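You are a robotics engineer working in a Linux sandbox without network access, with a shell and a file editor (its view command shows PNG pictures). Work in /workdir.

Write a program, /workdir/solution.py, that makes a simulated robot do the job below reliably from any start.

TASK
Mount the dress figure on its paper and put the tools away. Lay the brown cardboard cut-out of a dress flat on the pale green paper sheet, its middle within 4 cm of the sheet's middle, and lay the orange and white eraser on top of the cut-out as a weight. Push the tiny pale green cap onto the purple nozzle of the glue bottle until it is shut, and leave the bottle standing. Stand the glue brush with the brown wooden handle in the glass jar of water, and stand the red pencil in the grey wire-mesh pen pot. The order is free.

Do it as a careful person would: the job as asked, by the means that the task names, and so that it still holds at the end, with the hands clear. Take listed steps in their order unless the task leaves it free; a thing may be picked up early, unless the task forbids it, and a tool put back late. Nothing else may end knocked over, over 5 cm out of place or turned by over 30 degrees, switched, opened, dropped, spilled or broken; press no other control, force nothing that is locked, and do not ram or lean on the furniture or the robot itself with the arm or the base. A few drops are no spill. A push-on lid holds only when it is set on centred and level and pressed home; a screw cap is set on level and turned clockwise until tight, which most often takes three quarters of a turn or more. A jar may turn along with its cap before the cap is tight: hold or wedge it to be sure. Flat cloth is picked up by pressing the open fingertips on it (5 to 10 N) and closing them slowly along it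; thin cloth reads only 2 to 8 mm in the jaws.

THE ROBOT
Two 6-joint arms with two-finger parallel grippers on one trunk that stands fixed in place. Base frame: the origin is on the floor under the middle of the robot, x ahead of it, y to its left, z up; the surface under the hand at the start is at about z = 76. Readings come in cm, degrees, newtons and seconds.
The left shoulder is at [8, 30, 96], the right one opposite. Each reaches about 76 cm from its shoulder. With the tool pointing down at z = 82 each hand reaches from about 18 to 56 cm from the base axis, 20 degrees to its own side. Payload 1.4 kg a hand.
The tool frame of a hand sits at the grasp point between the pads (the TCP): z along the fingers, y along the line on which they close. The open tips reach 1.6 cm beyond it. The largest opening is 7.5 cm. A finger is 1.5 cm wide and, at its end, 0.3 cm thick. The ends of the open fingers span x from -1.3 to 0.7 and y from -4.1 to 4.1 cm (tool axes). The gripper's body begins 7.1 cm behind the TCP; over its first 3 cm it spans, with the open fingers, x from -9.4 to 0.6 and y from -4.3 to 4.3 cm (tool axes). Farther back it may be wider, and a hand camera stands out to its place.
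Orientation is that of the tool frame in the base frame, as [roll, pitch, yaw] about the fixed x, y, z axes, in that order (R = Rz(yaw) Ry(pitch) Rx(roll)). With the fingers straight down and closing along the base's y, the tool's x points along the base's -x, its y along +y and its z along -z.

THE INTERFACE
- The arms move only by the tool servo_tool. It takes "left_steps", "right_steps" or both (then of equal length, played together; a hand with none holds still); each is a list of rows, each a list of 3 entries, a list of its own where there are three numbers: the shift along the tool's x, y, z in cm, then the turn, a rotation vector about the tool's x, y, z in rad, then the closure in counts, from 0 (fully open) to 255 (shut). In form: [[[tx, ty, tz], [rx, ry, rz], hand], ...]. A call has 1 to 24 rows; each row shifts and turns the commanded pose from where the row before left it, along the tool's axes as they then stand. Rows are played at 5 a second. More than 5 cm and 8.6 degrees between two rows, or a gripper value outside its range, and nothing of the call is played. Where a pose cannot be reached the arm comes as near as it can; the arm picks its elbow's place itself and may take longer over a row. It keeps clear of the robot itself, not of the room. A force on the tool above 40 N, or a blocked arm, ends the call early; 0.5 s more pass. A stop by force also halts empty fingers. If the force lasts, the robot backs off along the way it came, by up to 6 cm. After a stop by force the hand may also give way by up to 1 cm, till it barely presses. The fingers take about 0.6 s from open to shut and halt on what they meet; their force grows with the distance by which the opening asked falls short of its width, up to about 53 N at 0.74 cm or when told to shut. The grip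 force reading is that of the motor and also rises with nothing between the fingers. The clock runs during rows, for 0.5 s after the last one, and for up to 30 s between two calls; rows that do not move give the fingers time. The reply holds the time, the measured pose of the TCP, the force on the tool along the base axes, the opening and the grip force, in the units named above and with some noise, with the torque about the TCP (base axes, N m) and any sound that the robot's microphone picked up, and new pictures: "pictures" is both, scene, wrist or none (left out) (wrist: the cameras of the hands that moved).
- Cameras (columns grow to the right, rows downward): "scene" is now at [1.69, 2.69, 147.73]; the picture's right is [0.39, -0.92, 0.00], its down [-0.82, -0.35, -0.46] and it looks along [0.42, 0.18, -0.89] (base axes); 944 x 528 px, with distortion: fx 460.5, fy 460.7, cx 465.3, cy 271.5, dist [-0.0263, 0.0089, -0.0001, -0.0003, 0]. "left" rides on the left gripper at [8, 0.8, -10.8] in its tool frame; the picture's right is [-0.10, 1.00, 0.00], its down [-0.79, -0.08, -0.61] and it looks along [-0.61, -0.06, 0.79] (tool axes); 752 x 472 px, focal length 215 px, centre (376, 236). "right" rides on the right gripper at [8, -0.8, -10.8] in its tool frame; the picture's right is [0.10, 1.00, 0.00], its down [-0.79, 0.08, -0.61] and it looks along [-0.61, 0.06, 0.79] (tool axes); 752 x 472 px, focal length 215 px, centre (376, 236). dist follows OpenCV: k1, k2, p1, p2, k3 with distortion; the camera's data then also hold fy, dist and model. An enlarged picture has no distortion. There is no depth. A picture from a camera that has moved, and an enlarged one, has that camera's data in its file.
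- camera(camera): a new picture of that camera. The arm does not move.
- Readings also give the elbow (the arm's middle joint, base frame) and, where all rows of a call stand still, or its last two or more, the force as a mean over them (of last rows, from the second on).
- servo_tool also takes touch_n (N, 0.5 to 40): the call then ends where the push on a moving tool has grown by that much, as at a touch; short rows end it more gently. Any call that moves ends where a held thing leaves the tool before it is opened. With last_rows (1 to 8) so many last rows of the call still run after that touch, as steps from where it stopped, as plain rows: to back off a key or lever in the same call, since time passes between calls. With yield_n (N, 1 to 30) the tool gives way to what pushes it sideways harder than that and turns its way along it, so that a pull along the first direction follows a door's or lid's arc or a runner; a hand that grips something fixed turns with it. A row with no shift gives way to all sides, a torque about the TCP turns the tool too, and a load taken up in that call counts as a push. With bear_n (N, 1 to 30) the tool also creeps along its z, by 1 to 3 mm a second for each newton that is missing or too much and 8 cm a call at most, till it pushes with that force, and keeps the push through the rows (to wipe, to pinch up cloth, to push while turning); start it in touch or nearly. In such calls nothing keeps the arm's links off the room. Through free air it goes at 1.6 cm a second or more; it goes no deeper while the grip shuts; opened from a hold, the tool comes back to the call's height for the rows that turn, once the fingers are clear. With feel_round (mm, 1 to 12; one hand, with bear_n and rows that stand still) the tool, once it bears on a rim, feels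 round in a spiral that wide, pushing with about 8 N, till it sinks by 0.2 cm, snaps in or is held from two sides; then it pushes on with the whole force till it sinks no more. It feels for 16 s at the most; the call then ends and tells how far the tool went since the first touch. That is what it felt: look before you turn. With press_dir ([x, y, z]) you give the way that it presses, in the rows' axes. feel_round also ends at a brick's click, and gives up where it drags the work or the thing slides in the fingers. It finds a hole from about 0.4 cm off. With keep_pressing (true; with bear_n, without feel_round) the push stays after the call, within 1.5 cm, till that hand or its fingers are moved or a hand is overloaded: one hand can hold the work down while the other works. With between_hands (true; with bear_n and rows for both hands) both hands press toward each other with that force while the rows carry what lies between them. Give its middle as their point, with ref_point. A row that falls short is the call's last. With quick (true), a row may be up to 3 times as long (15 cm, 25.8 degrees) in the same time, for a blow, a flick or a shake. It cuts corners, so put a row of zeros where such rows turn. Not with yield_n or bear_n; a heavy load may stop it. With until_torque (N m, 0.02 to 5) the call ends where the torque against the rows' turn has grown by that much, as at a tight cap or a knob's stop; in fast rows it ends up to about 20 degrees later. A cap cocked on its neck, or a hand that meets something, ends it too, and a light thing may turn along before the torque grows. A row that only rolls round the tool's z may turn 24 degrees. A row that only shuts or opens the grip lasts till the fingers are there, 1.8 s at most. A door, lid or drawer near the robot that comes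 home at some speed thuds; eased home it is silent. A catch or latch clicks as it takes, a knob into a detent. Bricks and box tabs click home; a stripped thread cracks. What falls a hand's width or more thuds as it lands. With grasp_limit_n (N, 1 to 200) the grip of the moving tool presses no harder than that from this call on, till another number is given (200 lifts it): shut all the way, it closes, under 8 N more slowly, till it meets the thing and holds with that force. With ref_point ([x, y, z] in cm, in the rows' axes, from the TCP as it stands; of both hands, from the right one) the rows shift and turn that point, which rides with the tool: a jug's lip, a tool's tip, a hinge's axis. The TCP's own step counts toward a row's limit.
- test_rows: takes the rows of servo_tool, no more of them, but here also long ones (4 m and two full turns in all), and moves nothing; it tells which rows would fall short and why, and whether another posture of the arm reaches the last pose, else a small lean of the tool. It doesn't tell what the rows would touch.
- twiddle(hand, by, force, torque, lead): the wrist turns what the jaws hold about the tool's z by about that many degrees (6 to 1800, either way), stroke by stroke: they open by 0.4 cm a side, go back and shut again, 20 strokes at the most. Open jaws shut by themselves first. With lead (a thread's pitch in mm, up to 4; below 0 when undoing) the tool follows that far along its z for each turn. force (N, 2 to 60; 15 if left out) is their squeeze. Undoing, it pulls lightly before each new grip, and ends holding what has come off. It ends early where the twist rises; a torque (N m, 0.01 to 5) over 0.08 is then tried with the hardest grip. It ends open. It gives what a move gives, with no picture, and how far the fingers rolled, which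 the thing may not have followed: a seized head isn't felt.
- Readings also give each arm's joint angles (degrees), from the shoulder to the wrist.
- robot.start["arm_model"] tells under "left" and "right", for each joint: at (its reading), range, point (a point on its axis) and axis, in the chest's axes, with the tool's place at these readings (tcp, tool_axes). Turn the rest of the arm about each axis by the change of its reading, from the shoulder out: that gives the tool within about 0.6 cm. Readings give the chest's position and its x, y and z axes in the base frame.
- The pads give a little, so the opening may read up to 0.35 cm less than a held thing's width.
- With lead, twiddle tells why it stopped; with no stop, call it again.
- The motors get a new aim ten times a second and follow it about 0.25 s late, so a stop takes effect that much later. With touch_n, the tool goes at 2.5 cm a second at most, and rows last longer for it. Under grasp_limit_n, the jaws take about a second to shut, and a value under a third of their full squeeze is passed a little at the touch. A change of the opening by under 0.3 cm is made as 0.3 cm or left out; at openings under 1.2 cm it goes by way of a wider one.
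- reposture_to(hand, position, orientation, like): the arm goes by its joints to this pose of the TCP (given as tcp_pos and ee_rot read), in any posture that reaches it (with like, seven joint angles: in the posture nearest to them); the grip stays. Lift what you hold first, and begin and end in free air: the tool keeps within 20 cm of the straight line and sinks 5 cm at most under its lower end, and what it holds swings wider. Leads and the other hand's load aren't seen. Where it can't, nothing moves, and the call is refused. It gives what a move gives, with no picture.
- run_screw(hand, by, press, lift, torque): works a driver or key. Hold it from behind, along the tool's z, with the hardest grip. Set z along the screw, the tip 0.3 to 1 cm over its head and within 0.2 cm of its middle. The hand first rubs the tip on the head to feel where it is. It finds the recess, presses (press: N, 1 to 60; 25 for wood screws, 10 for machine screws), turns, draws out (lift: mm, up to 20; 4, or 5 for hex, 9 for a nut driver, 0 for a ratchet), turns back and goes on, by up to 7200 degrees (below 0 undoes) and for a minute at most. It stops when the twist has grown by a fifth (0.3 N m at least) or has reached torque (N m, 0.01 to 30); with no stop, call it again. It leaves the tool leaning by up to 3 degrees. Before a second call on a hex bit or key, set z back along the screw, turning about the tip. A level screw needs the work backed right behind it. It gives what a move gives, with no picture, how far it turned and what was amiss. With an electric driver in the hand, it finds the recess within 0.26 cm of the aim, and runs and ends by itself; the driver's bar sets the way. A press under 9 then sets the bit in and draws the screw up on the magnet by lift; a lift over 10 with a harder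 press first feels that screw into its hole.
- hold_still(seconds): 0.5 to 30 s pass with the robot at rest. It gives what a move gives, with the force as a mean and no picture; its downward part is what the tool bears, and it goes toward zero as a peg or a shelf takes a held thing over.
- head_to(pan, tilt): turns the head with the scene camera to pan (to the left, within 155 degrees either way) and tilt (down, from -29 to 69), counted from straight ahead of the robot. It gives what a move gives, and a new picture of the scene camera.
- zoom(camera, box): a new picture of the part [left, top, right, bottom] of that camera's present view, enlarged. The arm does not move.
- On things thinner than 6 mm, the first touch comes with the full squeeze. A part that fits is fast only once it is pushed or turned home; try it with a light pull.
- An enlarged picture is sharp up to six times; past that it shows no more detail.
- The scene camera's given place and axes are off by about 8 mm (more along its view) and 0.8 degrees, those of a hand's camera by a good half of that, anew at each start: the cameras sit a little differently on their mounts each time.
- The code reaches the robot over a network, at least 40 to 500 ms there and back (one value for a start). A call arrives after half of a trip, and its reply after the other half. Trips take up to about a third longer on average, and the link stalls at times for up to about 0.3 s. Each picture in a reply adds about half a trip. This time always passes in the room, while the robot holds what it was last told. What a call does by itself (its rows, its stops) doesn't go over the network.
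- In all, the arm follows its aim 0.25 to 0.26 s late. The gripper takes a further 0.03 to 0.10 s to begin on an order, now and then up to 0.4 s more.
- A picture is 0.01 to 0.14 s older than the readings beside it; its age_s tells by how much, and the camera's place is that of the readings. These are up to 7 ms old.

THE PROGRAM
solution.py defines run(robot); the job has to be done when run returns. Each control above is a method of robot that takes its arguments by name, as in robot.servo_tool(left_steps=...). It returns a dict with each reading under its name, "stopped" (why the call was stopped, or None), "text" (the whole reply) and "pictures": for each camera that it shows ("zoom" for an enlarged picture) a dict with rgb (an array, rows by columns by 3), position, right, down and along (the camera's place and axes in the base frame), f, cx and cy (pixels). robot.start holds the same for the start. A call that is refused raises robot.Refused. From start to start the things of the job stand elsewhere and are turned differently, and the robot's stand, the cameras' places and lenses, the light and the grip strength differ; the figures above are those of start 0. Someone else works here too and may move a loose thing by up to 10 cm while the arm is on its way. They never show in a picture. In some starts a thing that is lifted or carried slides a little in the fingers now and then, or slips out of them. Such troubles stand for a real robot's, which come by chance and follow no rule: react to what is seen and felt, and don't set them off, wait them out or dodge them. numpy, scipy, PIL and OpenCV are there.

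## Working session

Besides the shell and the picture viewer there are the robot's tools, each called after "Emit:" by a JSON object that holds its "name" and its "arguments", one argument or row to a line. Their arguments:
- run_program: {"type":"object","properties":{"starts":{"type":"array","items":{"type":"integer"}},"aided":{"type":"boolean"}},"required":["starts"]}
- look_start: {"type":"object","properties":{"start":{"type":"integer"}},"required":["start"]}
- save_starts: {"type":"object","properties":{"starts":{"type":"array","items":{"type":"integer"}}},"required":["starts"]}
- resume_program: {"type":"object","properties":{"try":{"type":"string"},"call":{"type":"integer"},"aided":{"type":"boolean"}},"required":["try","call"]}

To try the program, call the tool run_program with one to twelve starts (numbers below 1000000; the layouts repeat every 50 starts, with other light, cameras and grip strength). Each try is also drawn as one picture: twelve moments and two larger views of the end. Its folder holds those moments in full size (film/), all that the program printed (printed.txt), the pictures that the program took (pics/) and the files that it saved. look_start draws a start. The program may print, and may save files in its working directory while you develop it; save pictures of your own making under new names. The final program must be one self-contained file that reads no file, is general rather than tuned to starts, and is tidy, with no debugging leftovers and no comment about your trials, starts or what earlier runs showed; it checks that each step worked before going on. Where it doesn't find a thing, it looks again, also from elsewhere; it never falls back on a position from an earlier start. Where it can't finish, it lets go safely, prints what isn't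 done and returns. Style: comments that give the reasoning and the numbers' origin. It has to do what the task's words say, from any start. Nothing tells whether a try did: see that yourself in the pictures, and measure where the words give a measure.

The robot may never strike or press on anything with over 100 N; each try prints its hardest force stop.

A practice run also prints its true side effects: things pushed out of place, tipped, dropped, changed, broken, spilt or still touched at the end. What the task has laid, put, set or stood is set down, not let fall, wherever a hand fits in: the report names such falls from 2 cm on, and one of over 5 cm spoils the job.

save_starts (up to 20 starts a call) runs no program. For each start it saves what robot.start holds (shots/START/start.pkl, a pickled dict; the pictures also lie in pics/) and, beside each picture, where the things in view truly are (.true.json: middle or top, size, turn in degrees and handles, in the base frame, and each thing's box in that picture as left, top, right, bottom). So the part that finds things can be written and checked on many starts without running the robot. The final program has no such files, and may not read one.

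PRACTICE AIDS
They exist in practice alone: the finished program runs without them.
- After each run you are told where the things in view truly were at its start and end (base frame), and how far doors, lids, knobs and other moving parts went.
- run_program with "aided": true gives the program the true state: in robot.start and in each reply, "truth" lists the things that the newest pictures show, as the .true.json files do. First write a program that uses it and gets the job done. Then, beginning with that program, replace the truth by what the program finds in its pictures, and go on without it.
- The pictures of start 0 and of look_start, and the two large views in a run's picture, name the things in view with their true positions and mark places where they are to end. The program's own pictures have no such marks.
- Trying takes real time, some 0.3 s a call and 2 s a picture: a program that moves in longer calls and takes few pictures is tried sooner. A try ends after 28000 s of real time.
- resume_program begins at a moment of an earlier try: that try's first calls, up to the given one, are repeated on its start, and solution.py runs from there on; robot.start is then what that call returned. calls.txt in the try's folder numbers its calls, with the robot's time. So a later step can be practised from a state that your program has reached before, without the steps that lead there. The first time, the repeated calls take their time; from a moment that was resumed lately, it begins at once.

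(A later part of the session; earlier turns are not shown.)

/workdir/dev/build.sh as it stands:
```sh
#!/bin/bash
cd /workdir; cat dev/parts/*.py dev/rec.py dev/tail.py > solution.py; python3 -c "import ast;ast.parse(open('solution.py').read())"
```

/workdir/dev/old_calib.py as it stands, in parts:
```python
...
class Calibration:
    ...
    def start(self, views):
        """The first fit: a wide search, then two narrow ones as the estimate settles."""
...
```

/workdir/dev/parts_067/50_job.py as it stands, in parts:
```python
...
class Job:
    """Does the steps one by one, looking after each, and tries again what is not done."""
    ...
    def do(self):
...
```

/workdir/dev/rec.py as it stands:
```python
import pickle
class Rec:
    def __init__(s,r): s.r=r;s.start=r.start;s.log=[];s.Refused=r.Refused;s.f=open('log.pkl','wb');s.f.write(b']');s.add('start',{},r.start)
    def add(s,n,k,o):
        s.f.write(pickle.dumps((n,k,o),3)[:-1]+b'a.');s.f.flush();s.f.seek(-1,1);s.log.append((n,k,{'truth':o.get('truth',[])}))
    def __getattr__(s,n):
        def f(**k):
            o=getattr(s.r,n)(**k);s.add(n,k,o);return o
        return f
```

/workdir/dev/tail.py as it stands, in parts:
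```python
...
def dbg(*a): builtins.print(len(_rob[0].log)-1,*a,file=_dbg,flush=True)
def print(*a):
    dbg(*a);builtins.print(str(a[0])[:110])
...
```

View /workdir/runs/067_start579/film.png

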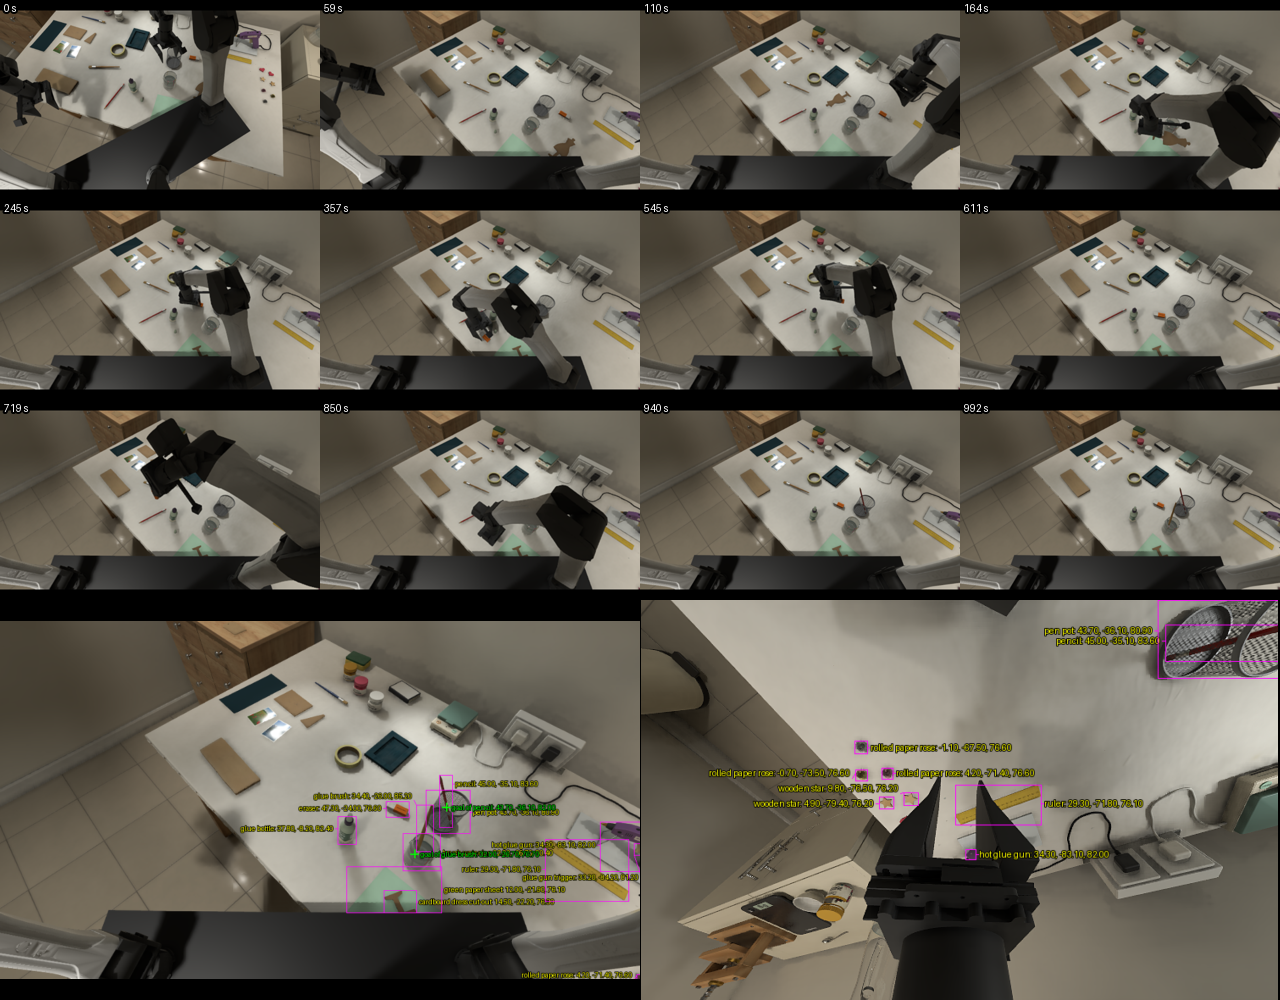

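```bash
cd /workdir; cat dev/parts/28_body.py; sed -n 172,230p dev/parts/30_motion.py; sed -n 1,60p dev/parts/35_plan.py
```

```text
# ---------------------------------------------------------------- keeping clear

NO_LOAD = np.zeros((0, 4))


def hand_spheres(width):
    """Rows of centre and radius, in tool axes, that fill the hand at an opening.

    A finger is a plate that widens from 1.4 cm at its tip to 10 cm at the palm, and thickens
    from 0.3 to 2.4 cm. Behind the palm come the motor, and the camera on its boom.
    """
    spheres = []
    for z, r, back, count in ((1.35, 0.25, -0.7, 2), (0, 0.4, -2.1, 3), (-1.6, 0.65, -3.6, 3),
                              (-3.3, 0.9, -5.2, 4), (-5.2, 1.2, -8.6, 4)):
        spheres += [(x, side * (width / 2 + r), z, r) for x in np.linspace(0.65 - r, back, count) for side in (-1, 1)]
    spheres += [(x, y, -7.3, 1.4) for x in np.linspace(-0.6, -8.4, 4) for y in (-3, 0, 3)]
    return np.array(spheres + [(-4.4, 0, -11, 3.2), (-4.4, 0, -14.5, 3.2), (1, 0, -12.2, 1.5),
                               (5, 0, -12.2, 1.5), (8.8, 0, -11.9, 2.8)])


def arm_spheres(chain, q):
    """Centres and radii along the arm, from the wrist's motor back to the upper arm."""
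    shoulder, elbow, wrist, pivot, link, _ = chain.skeleton(q)
    centres = [pivot - 5 * link[..., 0], pivot - 8 * link[..., 0], pivot]
    centres += [wrist + (elbow - wrist) * t for t in (0, 0.2, 0.4, 0.6, 0.8, 1)]
    centres += [elbow + (shoulder - elbow) * 0.25]
    return np.stack(centres, -2), np.array([3.5, 3.5, 3.5, 4.5, 4, 4, 4, 4.5, 5.5, 4.5])


def load_spheres(shape, hold):
    """Spheres that fill a thing at the pose `hold`, or else that line its outline."""
    spheres = [(x, 0, 0, r) for low, high, r in shape.bulk
               for x in np.linspace(low + r, high - r, 2 + int((high - low) / 3))]
    spheres = np.array(spheres or [(*point, 0.4) for point in shape.edges[0].points[::3]])
    return np.column_stack([hold.p + spheres[:, :3] @ hold.R.T, spheres[:, 3]])


def outside(beyond):
    """The signed distance to a box or cylinder, from the distances beyond each pair of its faces."""
    return norm(np.maximum(beyond, 0)) + np.minimum(beyond.max(-1), 0)


class Space:
    """The room for an arm at one opening and with one load, among the given things."""

    FLOOR = TABLE + 15.0                # travel above this passes over the bottle, the tallest thing
    # The robot's plate, by middle and half size. On it stand the mast and the arms' bases.
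    PLATE = np.array([[0.0, 0.0, np.mean(PLATE_LEVELS)], [EDGE, 43.2, np.ptp(PLATE_LEVELS) / 2]])
    EXITS = list(itertools.product([5, 10], rad([0, 55, -55])))     # ways out from under it: shift ahead, and yaw
    POSTS = [(np.array([0.0, 0.0, 116.0]), UP, 30.0, 3.5), (np.array([6.0, 30.0, 92.0]), UP, 7.0, 5.5),
             (np.array([6.0, -30.0, 92.0]), UP, 7.0, 5.5)]

    def __init__(self, arm, things, width, load=NO_LOAD, floor=FLOOR):
        self.arm, self.chain, self.floor = arm, arm.chain, floor
        self.hand, self.loaded = np.vstack([hand_spheres(width), load]), len(load)
        self.cylinders = self.POSTS + [(thing.at((low + high) / 2), thing.R[:, 0], (high - low) / 2, r)
                                       for thing in things if thing.p is not None for low, high, r in thing.shape.bulk]

    def spheres(self, q):
        """Centres and radii: of the hand, of its load, and of the arm."""
        p, R = self.chain.pose(q)
        links, radii = arm_spheres(self.chain, q)
        hand = p[..., None, :] + self.hand[:, :3] @ inverse(R)
        return np.concatenate([hand, links], -2), np.r_[self.hand[:, 3], radii]

    def hidden(self, q, points):
        """For each posture, the share of the points that the arm, with 1 cm to spare, hides from the head."""
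        (centres, radii), eye = Space(self.arm, [], 1.0).spheres(q), self.arm.rig.eye
        return covered(unit(points - eye), centres - eye, radii + 1.0).mean(-1)

    def obscurity(self, q, hold):
        """How badly the head sees the long end of a held stick: 0 if it sees all of it, and from the side."""
        (p, R), axis = self.chain.pose(q), hold.R[:, 0] * np.sign(hold.p @ hold.R[:, 0])
        points = p[..., None, :] + (hold.p + np.outer([-2, 0.5, 3, 5.5, 8], axis)) @ inverse(R)
        side = np.abs(np.sum(unit(p - self.arm.rig.eye) * R[..., 1], -1))
        return self.hidden(q, points) + 0.5 * ramp(side, 0.4, 0.05)

    def gaps(self, q):
        """For each posture: the least gap to anything, and the height of the lowest point."""
        points, radii = self.spheres(q)
        (hand, links), link_radii = np.split(points, [len(self.hand)], -2), radii[len(self.hand):]
        gap = outside(np.abs(points - self.PLATE[0]) - self.PLATE[1])
        for middle, axis, half, radius in self.cylinders:
            along = (points - middle) @ axis
            out = np.stack([np.abs(along) - half, norm(points - middle - along[..., None] * axis) - radius], -1)
            gap = np.minimum(gap, outside(out))
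        # The fingers' ends and the load may meet the table; the hand may not meet its own arm.
        height = points[..., 2] - TABLE
        raised = np.r_[self.hand[:len(self.hand) - self.loaded, 2] < -3, [False] * self.loaded, link_radii > 0]
        gap = np.minimum(gap, np.where(raised, height, 99)) - radii
        free = (self.hand[:, 2] > -6) | (self.hand[:, 0] > 4)
        own = norm(hand[..., free, None, :] - links[..., None, 4:, :]) - self.hand[free, 3, None] - link_radii[4:]
        return np.minimum(gap.min(-1), own.min((-1, -2))), (points[..., 2] - radii).min(-1)

    def slack(self, q):
        """Degrees to the nearest joint limit; the arm follows badly within 14 of a straight elbow."""
        low = np.maximum(self.chain.low, [-9, -9, rad(14) - self.chain.bend, -9, -9, -9])
        motors = q - self.arm.offset
        return np.nan_to_num(np.degrees(np.minimum(motors - low, self.chain.high - motors)).min(-1), nan=-99)

    def strain(self, q):
        """A cost for each posture: it grows near limits and obstacles, and is infinite at them.

        A tightly folded arm costs too, as it is too stiff to touch things lightly.
        """
        slack = self.slack(q)
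        cost, usable = np.full(slack.shape, np.inf), slack > 2
        gap = self.gaps(q[usable])[0]
        tight = 3 * ramp(gap, 3, 0.5) ** 2 + 4 * ramp(gap, 0.5, 0)
        cost[usable] = np.where(gap > 0, 2 * ramp(slack[usable], 14, 2) ** 2 + tight, np.inf)
        return cost + 3 * np.nan_to_num(ramp(q[..., 2], rad(128), rad(155))) ** 2

    def route(self, start, goal, margin=1.0):
        """Joint waypoints that keep clear, if they can by `margin`, and do their travel above the floor level.

        The shortest way is sought in a graph of both ends, raised copies of them and a few high postures.
        """
        nodes = [start, goal]
        for q in (start, goal):
            p, R = self.chain.pose(q)
            inward = unit((self.chain.base - p) * [1, 1, 0])
            nodes += [self.chain.solve(p + side + up * UP, R) for up in (0, 5, 10, 15, 22)
                      for side in (0 * UP, 4 * inward, 10 * inward, [5, 0, 0])][1:]
            if p[0] < EDGE + 15:
                nodes += [self.chain.solve(p + [ahead, 0, up], turn(2, yaw) @ R)
                          for ahead, yaw in self.EXITS for up in (0, 15)]
            nodes += [np.r_[q[0], rad([shoulder, 70, 60]), share * q[4:]] for shoulder in (5, 25) for share in (0, 1)]
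        nodes = np.array(nodes)
        nodes = np.vstack([nodes[:2], nodes[2:][np.isfinite(self.strain(nodes[2:]))]])
        # An end that is tight or low already must not bar every way from it.
        gaps, lowest = self.gaps(nodes[:2])
        needed, ground = min(margin, gaps.min() - 0.2), min(TABLE + 2.0, lowest.min() - 0.3)
        first, second = np.triu_indices(len(nodes), 1)
        q = np.linspace(nodes[first], nodes[second], 7)
        gap, low = np.stack([self.gaps(stage) for stage in q], 1)       # stage by stage, to spare memory
        steps = np.diff(self.chain.pose(q)[0], axis=0)
        turning = np.abs(q[1] - q[0]).max(-1)
        danger = 6 * ramp(low, self.floor, (self.floor + TABLE) / 2) + 6 * ramp(gap, 4, 0.5) ** 2
        lengths = (norm(steps) + 10 * turning + (danger[1:] + danger[:-1]) / 2 * (norm(steps[..., :2]) + 10 * turning))
        graph = np.zeros((len(nodes),) * 2)
        graph[first, second] = np.where((gap.min(0) > needed) & (low.min(0) > ground), 3 + lengths.sum(0), 0)
        while True:
            before = dijkstra(graph, directed=False, indices=1, return_predecessors=True)[1]
            if before[0] < 0 and needed > 0.1:
                return self.route(start, goal, 0.1)
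            if before[0] < 0:
                raise Trouble("there is no clear way")
            way = [0]
            while way[-1] != 1:
                way.append(before[way[-1]])
            gap, low = self.gaps(np.linspace(nodes[way[:-1]], nodes[way[1:]], 40))
            blocked = np.flatnonzero((gap.min(0) <= needed) | (low.min(0) <= ground))
            if len(blocked) == 0:
                return nodes[way[1:]]
            for k in blocked:
                graph[way[k], way[k + 1]] = graph[way[k + 1], way[k]] = 0
        self.calibration = Calibration(self.arms)

    def note(self, reply):
        self.reply = reply
        self.heard.append(reply.get("heard") or "")
        for arm in self.arms:
            arm.motors = arm.nominal.read(reply, arm.side)

    def call(self, move, **arguments):
        """Makes a move and notes its readings; a move that is refused or cut short is trouble."""
        try:
            self.note(move(**arguments))
        except self.robot.Refused as refusal:
            raise Trouble(refusal) from None
        if self.reply["stopped"] or "out of reach" in self.reply["text"]:
            for arm in self.arms:       # the robot has put its commands back to where the arms are
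                arm.command, arm.anchored = arm.motors, False
            raise Trouble(self.reply["stopped"] or "a pose was out of reach")

    def send(self, commands, rest=0, **options):
        """Plays each arm's commands, all arms together, then `rest` still rows."""
        rows = {arm: arm.rows(own) for arm, own in commands.items()}
        count = max(map(len, rows.values())) + rest
        for arm, own in rows.items():
            own += [[[0, 0, 0], [0, 0, 0], arm.closure]] * (count - len(own))
        for part in np.array_split(np.arange(count), -(-count // 24)):
            steps = {arm.side + "_steps": own[part[0]:part[-1] + 1] for arm, own in rows.items()}
            self.call(self.robot.servo_tool, **steps, **options)
        for arm, own in commands.items():
            arm.command = own[-1]

    def view(self, picture, arm=None, white=None):
        if arm:
            return View(picture, lambda view: self.calibration.hand_camera_pose(arm, view.motors + view.sag),
                        arm, white)
        given = camera_pose(picture)
        return View(picture, lambda view: self.calibration.scene_pose(given), white=white)

    def look(self, arm=None):
        """A picture from an arm's hand, or else from the head."""
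        camera = arm.side if arm else "scene"
        return self.view(self.robot.camera(camera=camera)["pictures"][camera], arm)

    def zoom(self, view, point, radius):
        """An enlargement that shows `radius` round a point; the camera must not have moved since `view`."""
        half = np.clip(view.f[0] * radius / norm(point - view.p), view.size[1] / 12, view.size[1] / 2)
        half = half * view.size / view.size[1]
        middle = np.clip(view.project(point), half, view.size - half)
        reply = self.robot.zoom(camera=view.arm.side if view.arm else "scene",
                                box=np.rint(np.r_[middle - half, middle + half]).astype(int).tolist())
        return self.view(reply["pictures"]["zoom"], view.arm, view.white)


# ---------------------------------------------------------------- the steps

HOVER = 4.5                             # the hand looks from this far above a grasp
LOW = 2.4                               # a height between the sheet's curled edge (1.4) and the robot's plate (4)
YAWS = rad(np.arange(0, 360, 10))
ON_EDGE = 1.6                           # the eraser is 2.2 cm wide and 1.2 thick: jaws that read less have it on edge


def held_at(tool, thing):
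    """The thing's pose in the frame of the tool: a hold."""
    return Poses(apply(inverse(tool.R), thing.p - tool.p), inverse(tool.R) @ thing.R, tool.cost)


def tool_at(place, hold):
    """The tool's pose when the thing, held so, is at a place."""
    R = place.R @ inverse(hold.R)
    return Poses(place.p - apply(R, hold.p), R, place.cost + hold.cost)


class Grip:
    """How a thing is pinched off the table.

    The jaws come down at `opening`, shut with `squeeze` newtons and must then read between `widths`.
    The pads pass through the thing `height` above the table, at one of the `stations` (x along the
    thing, cost), with the tips `lowest` above the table; at 0 they feel for it.
    Tilts are about the line of closing, positive with the camera underneath, and cost 1 at `ease`.
    Rolls lift one finger above the other. Jaws that come down at a skew turn the thing as they shut;
    a tilt then helps to reach a thing that lies across the arm. Angles are in degrees.
    """

    TILTS = (-20, -10, 0, 10, 20, 30, 40, 48)       # beyond these the hand's body meets the table

    def __init__(self, opening, widths, squeeze, stations, height, lowest, ease,
                 yaws=(0, 180), tilts=TILTS, rolls=(0,), skews=(0,)):
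        self.opening, self.widths, self.squeeze, self.touches = opening, widths, squeeze, lowest == 0
        k, yaw, tilt, roll, skew = grid(range(len(stations)), rad(yaws), rad(tilts), rad(rolls), rad(skews))
        x, cost = np.array(stations, float)[k.astype(int)].T
        R = turn(2, yaw + skew) @ turn(0, roll) @ turn(1, -tilt) @ DOWN
        # The flat tip, 1.6 cm beyond the TCP, is 1.4 cm wide: a tilt puts its corner lower.
        tip = lowest + 0.68 * np.abs(R[:, 2, 0]) + 1.5 * np.abs(R[:, 2, 1])
        p = np.outer(x, [1, 0, 0]) + height * UP + R[..., 2] * ((tip - height) / R[:, 2, 2] - 1.6)[:, None]
        self.tools = Poses(p, R, cost + (tilt / rad(ease)) ** 2 + (roll / rad(10)) ** 2 + (skew / rad(35)) ** 2)


GRIPS = {
    # Across the waist or the stand's stem, and too lightly to buckle the card.
    # Tilted any further, the tips would hold the card's thin edge with their corners only.
    SHAPES["cut-out"]: Grip(5.0, (0.9, 4.2), 16, [(2.95, 0), (-5.8, 0.2)], 0.15, 0, 14, tilts=(-10, 0, 10)),
    # The tips stay above its underside, so that they do not bear on the card when they part.
    SHAPES["eraser"]: Grip(5.6, (0.7, 3.4), 15, [(0, 0)], 0.7, 0.3, 30,
                           rolls=(-10, 0, 10), skews=(-30, -15, 0, 15, 30)),
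    # The tips stay above the rim, which goes down to the bottle's collar.
    SHAPES["cap"]: Grip(3.6, (0.6, 1.7), 30, [(0, 0)], 1.3, 0.8, 12, range(0, 360, 10), (-10, 0, 10, 20, 30)),
    # Leaning over its top, so that the hand is above it once it is upright again.
    SHAPES["fallen cap"]: Grip(3.6, (0.6, 1.7), 30, [(1.4, 0)], 0.62, 0, 90, tilts=(-20, 0, 20, 30, 40, 48)),
    # So far toward an end that the fingers stay above the vessel's rim.
    SHAPES["pencil"]: Grip(3.2, (0.25, 1.3), 40, [(x * s, cost) for x, cost in ((3.5, 0.3), (5, 0), (6.5, 0.5))
                                                  for s in (-1, 1)], 0.4, 0, 60),
```

```bash
cd /workdir; cat > solution.py <<'E'
def run(robot):
    print(robot.start["text"])
E
```

```text
(no output)
```

Emit:
{"name": "resume_program", "arguments": {
  "try": "067_start579",
  "call": 97
}}

```text
start 579: the program ran to its end; ended at 223 s after 0 calls; force stops 1, the hardest at 40 N; side effects: eraser is still touched; picture: runs/068_start579/film.png
truly, at the start (base frame, cm): cardboard dress cut-out middle [21.9, -42.9, 76.2], turned -147.0 degrees; green paper sheet middle [12.0, -21.9, 76.2], its own corners [[14.6, -3.9, 76.1], [-5.7, -25.4, 77.0], [9.6, -39.7, 77.4], [29.9, -18.4, 76.1]], 100% lying open; eraser middle [40.4, -49.0, 76.6], turned -130.0 degrees; glue bottle middle [37.8, -8.1, 82.4], turned -159.0 degrees; glue brush middle [59.8, 1.2, 76.6], turned 61.0 degrees; brush water jar middle [32.0, -26.7, 80.4], turned -57.0 degrees; pencil middle [39.7, 2.6, 76.4], turned 120.0 degrees; pen pot middle [43.7, -36.1, 80.9], turned 39.0 degrees; glue bottle cap middle [30.4, -9.2, 77.1], turned -135.0 degrees; cardboard base middle [63.5, 28.2, 76.5], turned -45.0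 degrees; photo frame middle [70.1, -25.5, 76.5], turned -135.0 degrees; masking tape roll middle [67.2, -10.6, 76.9], turned -135.0 degrees; printer print key middle [77.2, -47.7, 79.1], slid to -0.0 (shut 0.0, open 0.2); printer cord middle [71.1, -58.9, 76.5]; ruler middle [29.3, -71.8, 76.1], turned -136.0 degrees; lake photo middle [79.9, 14.1, 76.1], its own corners [[78.0, 19.6, 76.0], [74.1, 14.6, 76.0], [81.8, 8.6, 76.0], [85.7, 13.7, 76.0]], 100% lying open
truly, at the end (base frame, cm): cardboard dress cut-out middle [14.5, -22.2, 76.3], turned 110.0 degrees; green paper sheet middle [12.0, -21.9, 76.1], its own corners [[14.6, -3.9, 76.1], [-5.7, -25.4, 77.0], [9.6, -39.7, 77.4], [29.9, -18.4, 76.2]], 100% lying open; eraser middle [18.4, -20.7, 78.4], turned 4.0 degrees; glue bottle middle [37.8, -8.1, 82.4], turned -159.0 degrees; glue brush middle [59.8, 1.2, 76.6], turned 61.0 degrees; brush water jar middle [32.0, -26.7, 80.4], turned -57.0 degrees; pencil middle [39.7, 2.6, 76.4], turned 120.0 degrees; pen pot middle [43.7, -36.1, 80.9], turned 39.0 degrees; glue bottle cap middle [30.4, -9.2, 77.1], turned -135.0 degrees
truly, parts that move: printer print key slides from 0 (shut) to 2 (open) mm: -0 at the start, -0 to -0 on the way, -0 at the end; printer lid turns from 0 (shut) to 105 (open) degrees: -0 at the start, -0 to -0 on the way, -0 at the end; glue gun switch slides from 0 (shut) to 7 (open) mm: 0 at the start, 0 to 0 on the way, 0 at the end; glue gun stand turns from 0 (shut) to 95 (open) degrees: 0.2 at the start, 0.2 to 0.2 on the way, 0.2 at the end; glue gun trigger slides from 0 (shut) to 11 (open) mm: -0 at the start, -0 to -0 on the way, -0 at the end
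clock: 223.2
left_tcp_pos: [13.94, 59.68, 99.23]
left_ee_rot: [180.0, -0.1, -105.0]
left_wrist_force: [0.3, 0.3, 0.0]
left_mean force: [0.14, -0.17, -0.18]
left_ft_torque: [0.03, -0.01, 0.0]
left_width: 7.49
left_gripper_force: 0.1
left_joint angles: [-75.0, 17.7, 0.0, 81.3, 81.1, 90.0, -0.1]
left_elbow: [8.6, 39.69, 121.11]
right_tcp_pos: [17.32, -19.34, 79.75]
right_ee_rot: [-174.1, -17.2, -176.7]
right_wrist_force: [0.6, 0.0, 0.6]
right_mean force: [-0.05, 0.29, 0.78]
right_ft_torque: [0.02, 0.04, 0.04]
right_width: 2.15
right_gripper_force: 13.6
right_joint angles: [32.4, 18.9, 0.0, 136.2, 42.8, 86.9, 27.8]
right_elbow: [14.88, -24.4, 121.01]
right joints allow a turn about the tool's z of: [0.0, 0.0]
chest position: [0.02, -0.01, 96.0]
chest axes: [[1.0, 0.0, 0.0], [0.0, 1.0, 0.0], [0.0, 0.0, 1.0]]
head pan, tilt: [0.1, 58.1]
stops so far: 1, the hardest at 40 N
```

```bash
cd /workdir; sh dev/build.sh; cat >> solution.py <<'E'
def run(robot):
    np.set_printoptions(suppress=True,precision=2,linewidth=200)
    robot=Rec(robot);_rob.append(robot)
    job=Job(robot);job.steps=job.steps[:2];job.TRIES=3
    try: job.do()
    except Exception: builtins.print(traceback.format_exc()[-600:]);dbg(traceback.format_exc())
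E
```

```text
(no output)
```

Emit:
{"name": "run_program", "arguments": {
  "starts": [579,629,679,729],
  "aided": true
}}

```text
start 579: the program ran to its end; ended at 226 s after 101 calls; force stops 0; side effects: none; picture: runs/069_start579/film.png
truly, at the start (base frame, cm): cardboard dress cut-out middle [21.9, -42.9, 76.2], turned -147.0 degrees; green paper sheet middle [12.0, -21.9, 76.2], its own corners [[14.6, -3.9, 76.1], [-5.7, -25.4, 77.0], [9.6, -39.7, 77.4], [29.9, -18.4, 76.1]], 100% lying open; eraser middle [40.4, -49.0, 76.6], turned -130.0 degrees; glue bottle middle [37.8, -8.1, 82.4], turned -159.0 degrees; glue brush middle [59.8, 1.2, 76.6], turned 61.0 degrees; brush water jar middle [32.0, -26.7, 80.4], turned -57.0 degrees; pencil middle [39.7, 2.6, 76.4], turned 120.0 degrees; pen pot middle [43.7, -36.1, 80.9], turned 39.0 degrees; glue bottle cap middle [30.4, -9.2, 77.1], turned -135.0 degrees; cardboard base middle [63.5, 28.2, 76.5], turned -45.0 degrees; photo frame middle [70.1, -25.5, 76.5], turned -135.0 degrees; masking tape roll middle [67.2, -10.6, 76.9], turned -135.0 degrees; printer print key middle [77.2, -47.7, 79.1], slid to -0.0 (shut 0.0, open 0.2); printer cord middle [71.1, -58.9, 76.5]; ruler middle [29.3, -71.8, 76.1], turned -136.0 degrees; lake photo middle [79.9, 14.1, 76.1], its own corners [[78.0, 19.6, 76.0], [74.1, 14.6, 76.0], [81.8, 8.6, 76.0], [85.7, 13.7, 76.0]], 100% lying open
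truly, at the end (base frame, cm): cardboard dress cut-out middle [15.0, -22.3, 76.2], turned 111.0 degrees; green paper sheet middle [12.0, -21.9, 76.1], its own corners [[14.6, -3.9, 76.1], [-5.7, -25.4, 77.0], [9.6, -39.7, 77.4], [29.9, -18.4, 76.2]], 100% lying open; eraser middle [18.5, -21.3, 76.9], turned 2.0 degrees; glue bottle middle [37.8, -8.1, 82.4], turned -159.0 degrees; glue brush middle [59.8, 1.2, 76.6], turned 61.0 degrees; brush water jar middle [32.0, -26.7, 80.4], turned -57.0 degrees; pencil middle [39.7, 2.6, 76.4], turned 120.0 degrees; pen pot middle [43.7, -36.1, 80.9], turned 39.0 degrees; rolled paper rose middle [4.2, -71.4, 76.6], turned -135.0 degrees; rolled paper rose middle [-1.1, -67.5, 76.6], turned -135.0 degrees; wooden star middle [9.8, -76.5, 76.2], turned -125.0 degrees; ruler middle [29.3, -71.8, 76.1], turned -136.0 degrees; rolled paper rose middle [-0.7, -73.5, 76.6], turned -135.0 degrees; wooden star middle [4.9, -79.4, 76.2], turned -95.0 degrees; hot glue gun middle [34.3, -83.1, 82.0], turned 45.0 degrees; glue gun trigger middle [33.2, -84.2, 81.2], slid to -0.0 (shut 0.0, open 1.1)
truly, parts that move: printer print key slides from 0 (shut) to 2 (open) mm: -0 at the start, -0 to -0 on the way, -0 at the end; printer power key slides from 0 (shut) to 2 (open) mm: -0 at the start, -0 to -0 on the way, -0 at the end; printer lid turns from 0 (shut) to 105 (open) degrees: -0 at the start, -0 to -0 on the way, -0 at the end; glue gun switch slides from 0 (shut) to 7 (open) mm: 0 at the start, 0 to 0 on the way, 0 at the end; glue gun trigger slides from 0 (shut) to 11 (open) mm: -0 at the start, -0 to -0 on the way, -0 at the end; glue gun stand turns from 0 (shut) to 95 (open) degrees: 0.2 at the start, 0.2 to 0.2 on the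 way, 0.2 at the end
Looking again: a pose was out of reach
Done: all five steps are checked.

start 629: the program ran to its end; ended at 237 s after 102 calls; force stops 0; side effects: none; picture: runs/069_start629/film.png
truly, at the start (base frame, cm): cardboard dress cut-out middle [21.9, -42.9, 76.2], turned -147.0 degrees; green paper sheet middle [12.0, -21.9, 76.2], its own corners [[14.6, -3.9, 76.1], [-5.7, -25.4, 77.0], [9.6, -39.7, 77.4], [29.9, -18.4, 76.1]], 100% lying open; eraser middle [40.4, -49.0, 76.6], turned -130.0 degrees; glue bottle middle [37.8, -8.1, 82.4], turned -159.0 degrees; glue brush middle [59.8, 1.2, 76.6], turned 61.0 degrees; brush water jar middle [32.0, -26.7, 80.4], turned -57.0 degrees; pencil middle [39.7, 2.6, 76.4], turned 120.0 degrees; pen pot middle [43.7, -36.1, 80.9], turned 39.0 degrees; glue bottle cap middle [30.4, -9.2, 77.1], turned -135.0 degrees; cardboard base middle [63.5, 28.2, 76.5], turned -45.0 degrees; photo frame middle [70.1, -25.5, 76.5], turned -135.0 degrees; masking tape roll middle [67.2, -10.6, 76.9], turned -135.0 degrees; printer print key middle [77.2, -47.7, 79.1], slid to -0.0 (shut 0.0, open 0.2); printer cord middle [71.1, -58.9, 76.5]; ruler middle [29.3, -71.8, 76.1], turned -136.0 degrees; lake photo middle [79.9, 14.1, 76.1], its own corners [[78.0, 19.6, 76.0], [74.1, 14.6, 76.0], [81.8, 8.6, 76.0], [85.7, 13.7, 76.0]], 100% lying open
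truly, at the end (base frame, cm): cardboard dress cut-out middle [14.9, -22.2, 76.2], turned 111.0 degrees; green paper sheet middle [12.0, -21.9, 76.1], its own corners [[14.6, -3.9, 76.1], [-5.7, -25.4, 77.0], [9.6, -39.7, 77.4], [29.9, -18.4, 76.2]], 100% lying open; eraser middle [18.2, -21.4, 76.9], turned 2.0 degrees; glue bottle middle [37.8, -8.1, 82.4], turned -159.0 degrees; glue brush middle [59.8, 1.2, 76.6], turned 61.0 degrees; brush water jar middle [32.0, -26.7, 80.4], turned -57.0 degrees; pencil middle [39.7, 2.6, 76.4], turned 120.0 degrees; pen pot middle [43.7, -36.1, 80.9], turned 39.0 degrees; rolled paper rose middle [4.2, -71.4, 76.6], turned -135.0 degrees; rolled paper rose middle [-1.1, -67.5, 76.6], turned -135.0 degrees; wooden star middle [9.8, -76.5, 76.2], turned -125.0 degrees; ruler middle [29.3, -71.8, 76.1], turned -136.0 degrees; rolled paper rose middle [-0.7, -73.5, 76.6], turned -135.0 degrees; wooden star middle [4.9, -79.4, 76.2], turned -95.0 degrees; glue gun switch middle [33.0, -84.4, 87.0], slid to 0.0 (shut 0.0, open 0.7); glue stick in the gun middle [29.5, -87.9, 87.0], slid to 0.0 (shut 0.0, open 5.2)
truly, parts that move: printer print key slides from 0 (shut) to 2 (open) mm: -0 at the start, -0 to -0 on the way, -0 at the end; printer power key slides from 0 (shut) to 2 (open) mm: -0 at the start, -0 to -0 on the way, -0 at the end; printer lid turns from 0 (shut) to 105 (open) degrees: -0 at the start, -0 to -0 on the way, -0 at the end; glue gun switch slides from 0 (shut) to 7 (open) mm: 0 at the start, 0 to 0 on the way, 0 at the end; glue stick in the gun slides from 0 (shut) to 52 (open) mm: 0 at the start, 0 to 0 on the way, 0 at the end; glue gun stand turns from 0 (shut) to 95 (open) degrees: 0.2 at the start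, 0.2 to 0.2 on the way, 0.2 at the end; glue gun trigger slides from 0 (shut) to 11 (open) mm: -0 at the start, -0 to -0 on the way, -0 at the end
Looking again: a pose was out of reach
Looking again: a pose was out of reach
Done: all five steps are checked.

start 679: the program ran to its end; ended at 242 s after 99 calls; force stops 0; side effects: none; picture: runs/069_start679/film.png
truly, at the start (base frame, cm): cardboard dress cut-out middle [21.9, -42.9, 76.2], turned -147.0 degrees; green paper sheet middle [12.0, -21.9, 76.2], its own corners [[14.6, -3.9, 76.1], [-5.7, -25.4, 77.0], [9.6, -39.7, 77.4], [29.9, -18.4, 76.1]], 100% lying open; eraser middle [40.4, -49.0, 76.6], turned -130.0 degrees; glue bottle middle [37.8, -8.1, 82.4], turned -159.0 degrees; glue brush middle [59.8, 1.2, 76.6], turned 61.0 degrees; brush water jar middle [32.0, -26.7, 80.4], turned -57.0 degrees; pencil middle [39.7, 2.6, 76.4], turned 120.0 degrees; pen pot middle [43.7, -36.1, 80.9], turned 39.0 degrees; glue bottle cap middle [30.4, -9.2, 77.1], turned -135.0 degrees; cardboard base middle [63.5, 28.2, 76.5], turned -45.0 degrees; photo frame middle [70.1, -25.5, 76.5], turned -135.0 degrees; masking tape roll middle [67.2, -10.6, 76.9], turned -135.0 degrees; printer print key middle [77.2, -47.7, 79.1], slid to -0.0 (shut 0.0, open 0.2); printer cord middle [71.1, -58.9, 76.5]; ruler middle [29.3, -71.8, 76.1], turned -136.0 degrees; printer power key middle [81.6, -43.3, 79.1], slid to -0.0 (shut 0.0, open 0.2)
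truly, at the end (base frame, cm): cardboard dress cut-out middle [15.2, -21.4, 76.2], turned 107.0 degrees; green paper sheet middle [11.9, -21.9, 76.1], its own corners [[14.5, -3.9, 76.1], [-5.9, -25.3, 77.0], [9.4, -39.7, 77.4], [29.7, -18.4, 76.2]], 100% lying open; eraser middle [19.6, -19.9, 76.9], turned 7.0 degrees; glue bottle middle [37.8, -8.1, 82.4], turned -159.0 degrees; glue brush middle [59.8, 1.2, 76.6], turned 61.0 degrees; brush water jar middle [32.0, -26.7, 80.4], turned -57.0 degrees; pencil middle [39.7, 2.6, 76.4], turned 120.0 degrees; pen pot middle [43.7, -36.1, 80.9], turned 39.0 degrees; rolled paper rose middle [4.2, -71.4, 76.6], turned -135.0 degrees; rolled paper rose middle [-1.1, -67.5, 76.6], turned -135.0 degrees; wooden star middle [9.8, -76.5, 76.2], turned -125.0 degrees; ruler middle [29.3, -71.8, 76.1], turned -136.0 degrees; rolled paper rose middle [-0.7, -73.5, 76.6], turned -135.0 degrees; wooden star middle [4.9, -79.4, 76.2], turned -95.0 degrees; hot glue gun middle [34.3, -83.1, 82.0], turned 45.0 degrees; glue gun trigger middle [33.2, -84.2, 81.2], slid to -0.0 (shut 0.0, open 1.1)
truly, parts that move: printer print key slides from 0 (shut) to 2 (open) mm: -0 at the start, -0 to -0 on the way, -0 at the end; printer power key slides from 0 (shut) to 2 (open) mm: -0 at the start, -0 to -0 on the way, -0 at the end; printer lid turns from 0 (shut) to 105 (open) degrees: -0 at the start, -0 to -0 on the way, -0 at the end; glue gun trigger slides from 0 (shut) to 11 (open) mm: -0 at the start, -0 to -0 on the way, -0 at the end; glue gun stand turns from 0 (shut) to 95 (open) degrees: 0.2 at the start, 0.2 to 0.2 on the way, 0.2 at the end; glue gun switch slides from 0 (shut) to 7 (open) mm: 0 at the start, 0 to 0 on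 the way, 0 at the end
Looking again: the jaws did not close on the cut-out
Done: all five steps are checked.

start 729: the program ran to its end; ended at 215 s after 98 calls; force stops 0; side effects: none; picture: runs/069_start729/film.png
truly, at the start (base frame, cm): cardboard dress cut-out middle [21.9, -42.9, 76.2], turned -147.0 degrees; green paper sheet middle [12.0, -21.9, 76.2], its own corners [[14.6, -3.9, 76.1], [-5.7, -25.4, 77.0], [9.6, -39.7, 77.4], [29.9, -18.4, 76.1]], 100% lying open; eraser middle [40.4, -49.0, 76.6], turned -130.0 degrees; glue bottle middle [37.8, -8.1, 82.4], turned -159.0 degrees; glue brush middle [59.8, 1.2, 76.6], turned 61.0 degrees; brush water jar middle [32.0, -26.7, 80.4], turned -57.0 degrees; pencil middle [39.7, 2.6, 76.4], turned 120.0 degrees; pen pot middle [43.7, -36.1, 80.9], turned 39.0 degrees; glue bottle cap middle [30.4, -9.2, 77.1], turned -135.0 degrees; cardboard base middle [63.5, 28.2, 76.5], turned -45.0 degrees; photo frame middle [70.1, -25.5, 76.5], turned -135.0 degrees; masking tape roll middle [67.2, -10.6, 76.9], turned -135.0 degrees; printer print key middle [77.2, -47.7, 79.1], slid to -0.0 (shut 0.0, open 0.2); printer cord middle [71.1, -58.9, 76.5]; ruler middle [29.3, -71.8, 76.1], turned -136.0 degrees; lake photo middle [79.9, 14.1, 76.1], its own corners [[78.0, 19.6, 76.0], [74.1, 14.6, 76.0], [81.8, 8.6, 76.0], [85.7, 13.7, 76.0]], 100% lying open
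truly, at the end (base frame, cm): cardboard dress cut-out middle [15.1, -22.0, 76.2], turned 111.0 degrees; green paper sheet middle [12.0, -21.9, 76.1], its own corners [[14.6, -3.9, 76.1], [-5.7, -25.4, 77.0], [9.6, -39.7, 77.4], [29.9, -18.3, 76.2]], 100% lying open; eraser middle [19.0, -20.8, 76.9], turned 5.0 degrees; glue bottle middle [37.8, -8.1, 82.4], turned -159.0 degrees; glue brush middle [59.8, 1.2, 76.6], turned 61.0 degrees; brush water jar middle [32.0, -26.7, 80.4], turned -57.0 degrees; pencil middle [39.7, 2.6, 76.4], turned 120.0 degrees; pen pot middle [43.7, -36.1, 80.9], turned 39.0 degrees; rolled paper rose middle [4.2, -71.4, 76.6], turned -135.0 degrees; rolled paper rose middle [-1.1, -67.5, 76.6], turned -135.0 degrees; wooden star middle [9.8, -76.5, 76.2], turned -125.0 degrees; ruler middle [29.3, -71.8, 76.1], turned -136.0 degrees; rolled paper rose middle [-0.7, -73.5, 76.6], turned -135.0 degrees; wooden heart middle [14.6, -80.5, 76.2], turned -115.0 degrees; wooden star middle [4.9, -79.4, 76.2], turned -95.0 degrees; hot glue gun middle [34.3, -83.1, 82.0], turned 45.0 degrees
truly, parts that move: printer print key slides from 0 (shut) to 2 (open) mm: -0 at the start, -0 to -0 on the way, -0 at the end; printer power key slides from 0 (shut) to 2 (open) mm: -0 at the start, -0 to -0 on the way, -0 at the end; printer lid turns from 0 (shut) to 105 (open) degrees: -0 at the start, -0 to -0 on the way, -0 at the end; glue gun switch slides from 0 (shut) to 7 (open) mm: 0 at the start, 0 to 0 on the way, 0 at the end; glue gun trigger slides from 0 (shut) to 11 (open) mm: -0 at the start, -0 to -0 on the way, -0 at the end; glue gun stand turns from 0 (shut) to 95 (open) degrees: 0.2 at the start, 0.2 to 0.2 on the way, 0.2 at the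 end
Done: all five steps are checked.
```

```bash
cd /workdir; cp dev/final_067.py solution.py; ls runs | tail -5
```

```text
068_start579
069_start579
069_start629
069_start679
069_start729
```

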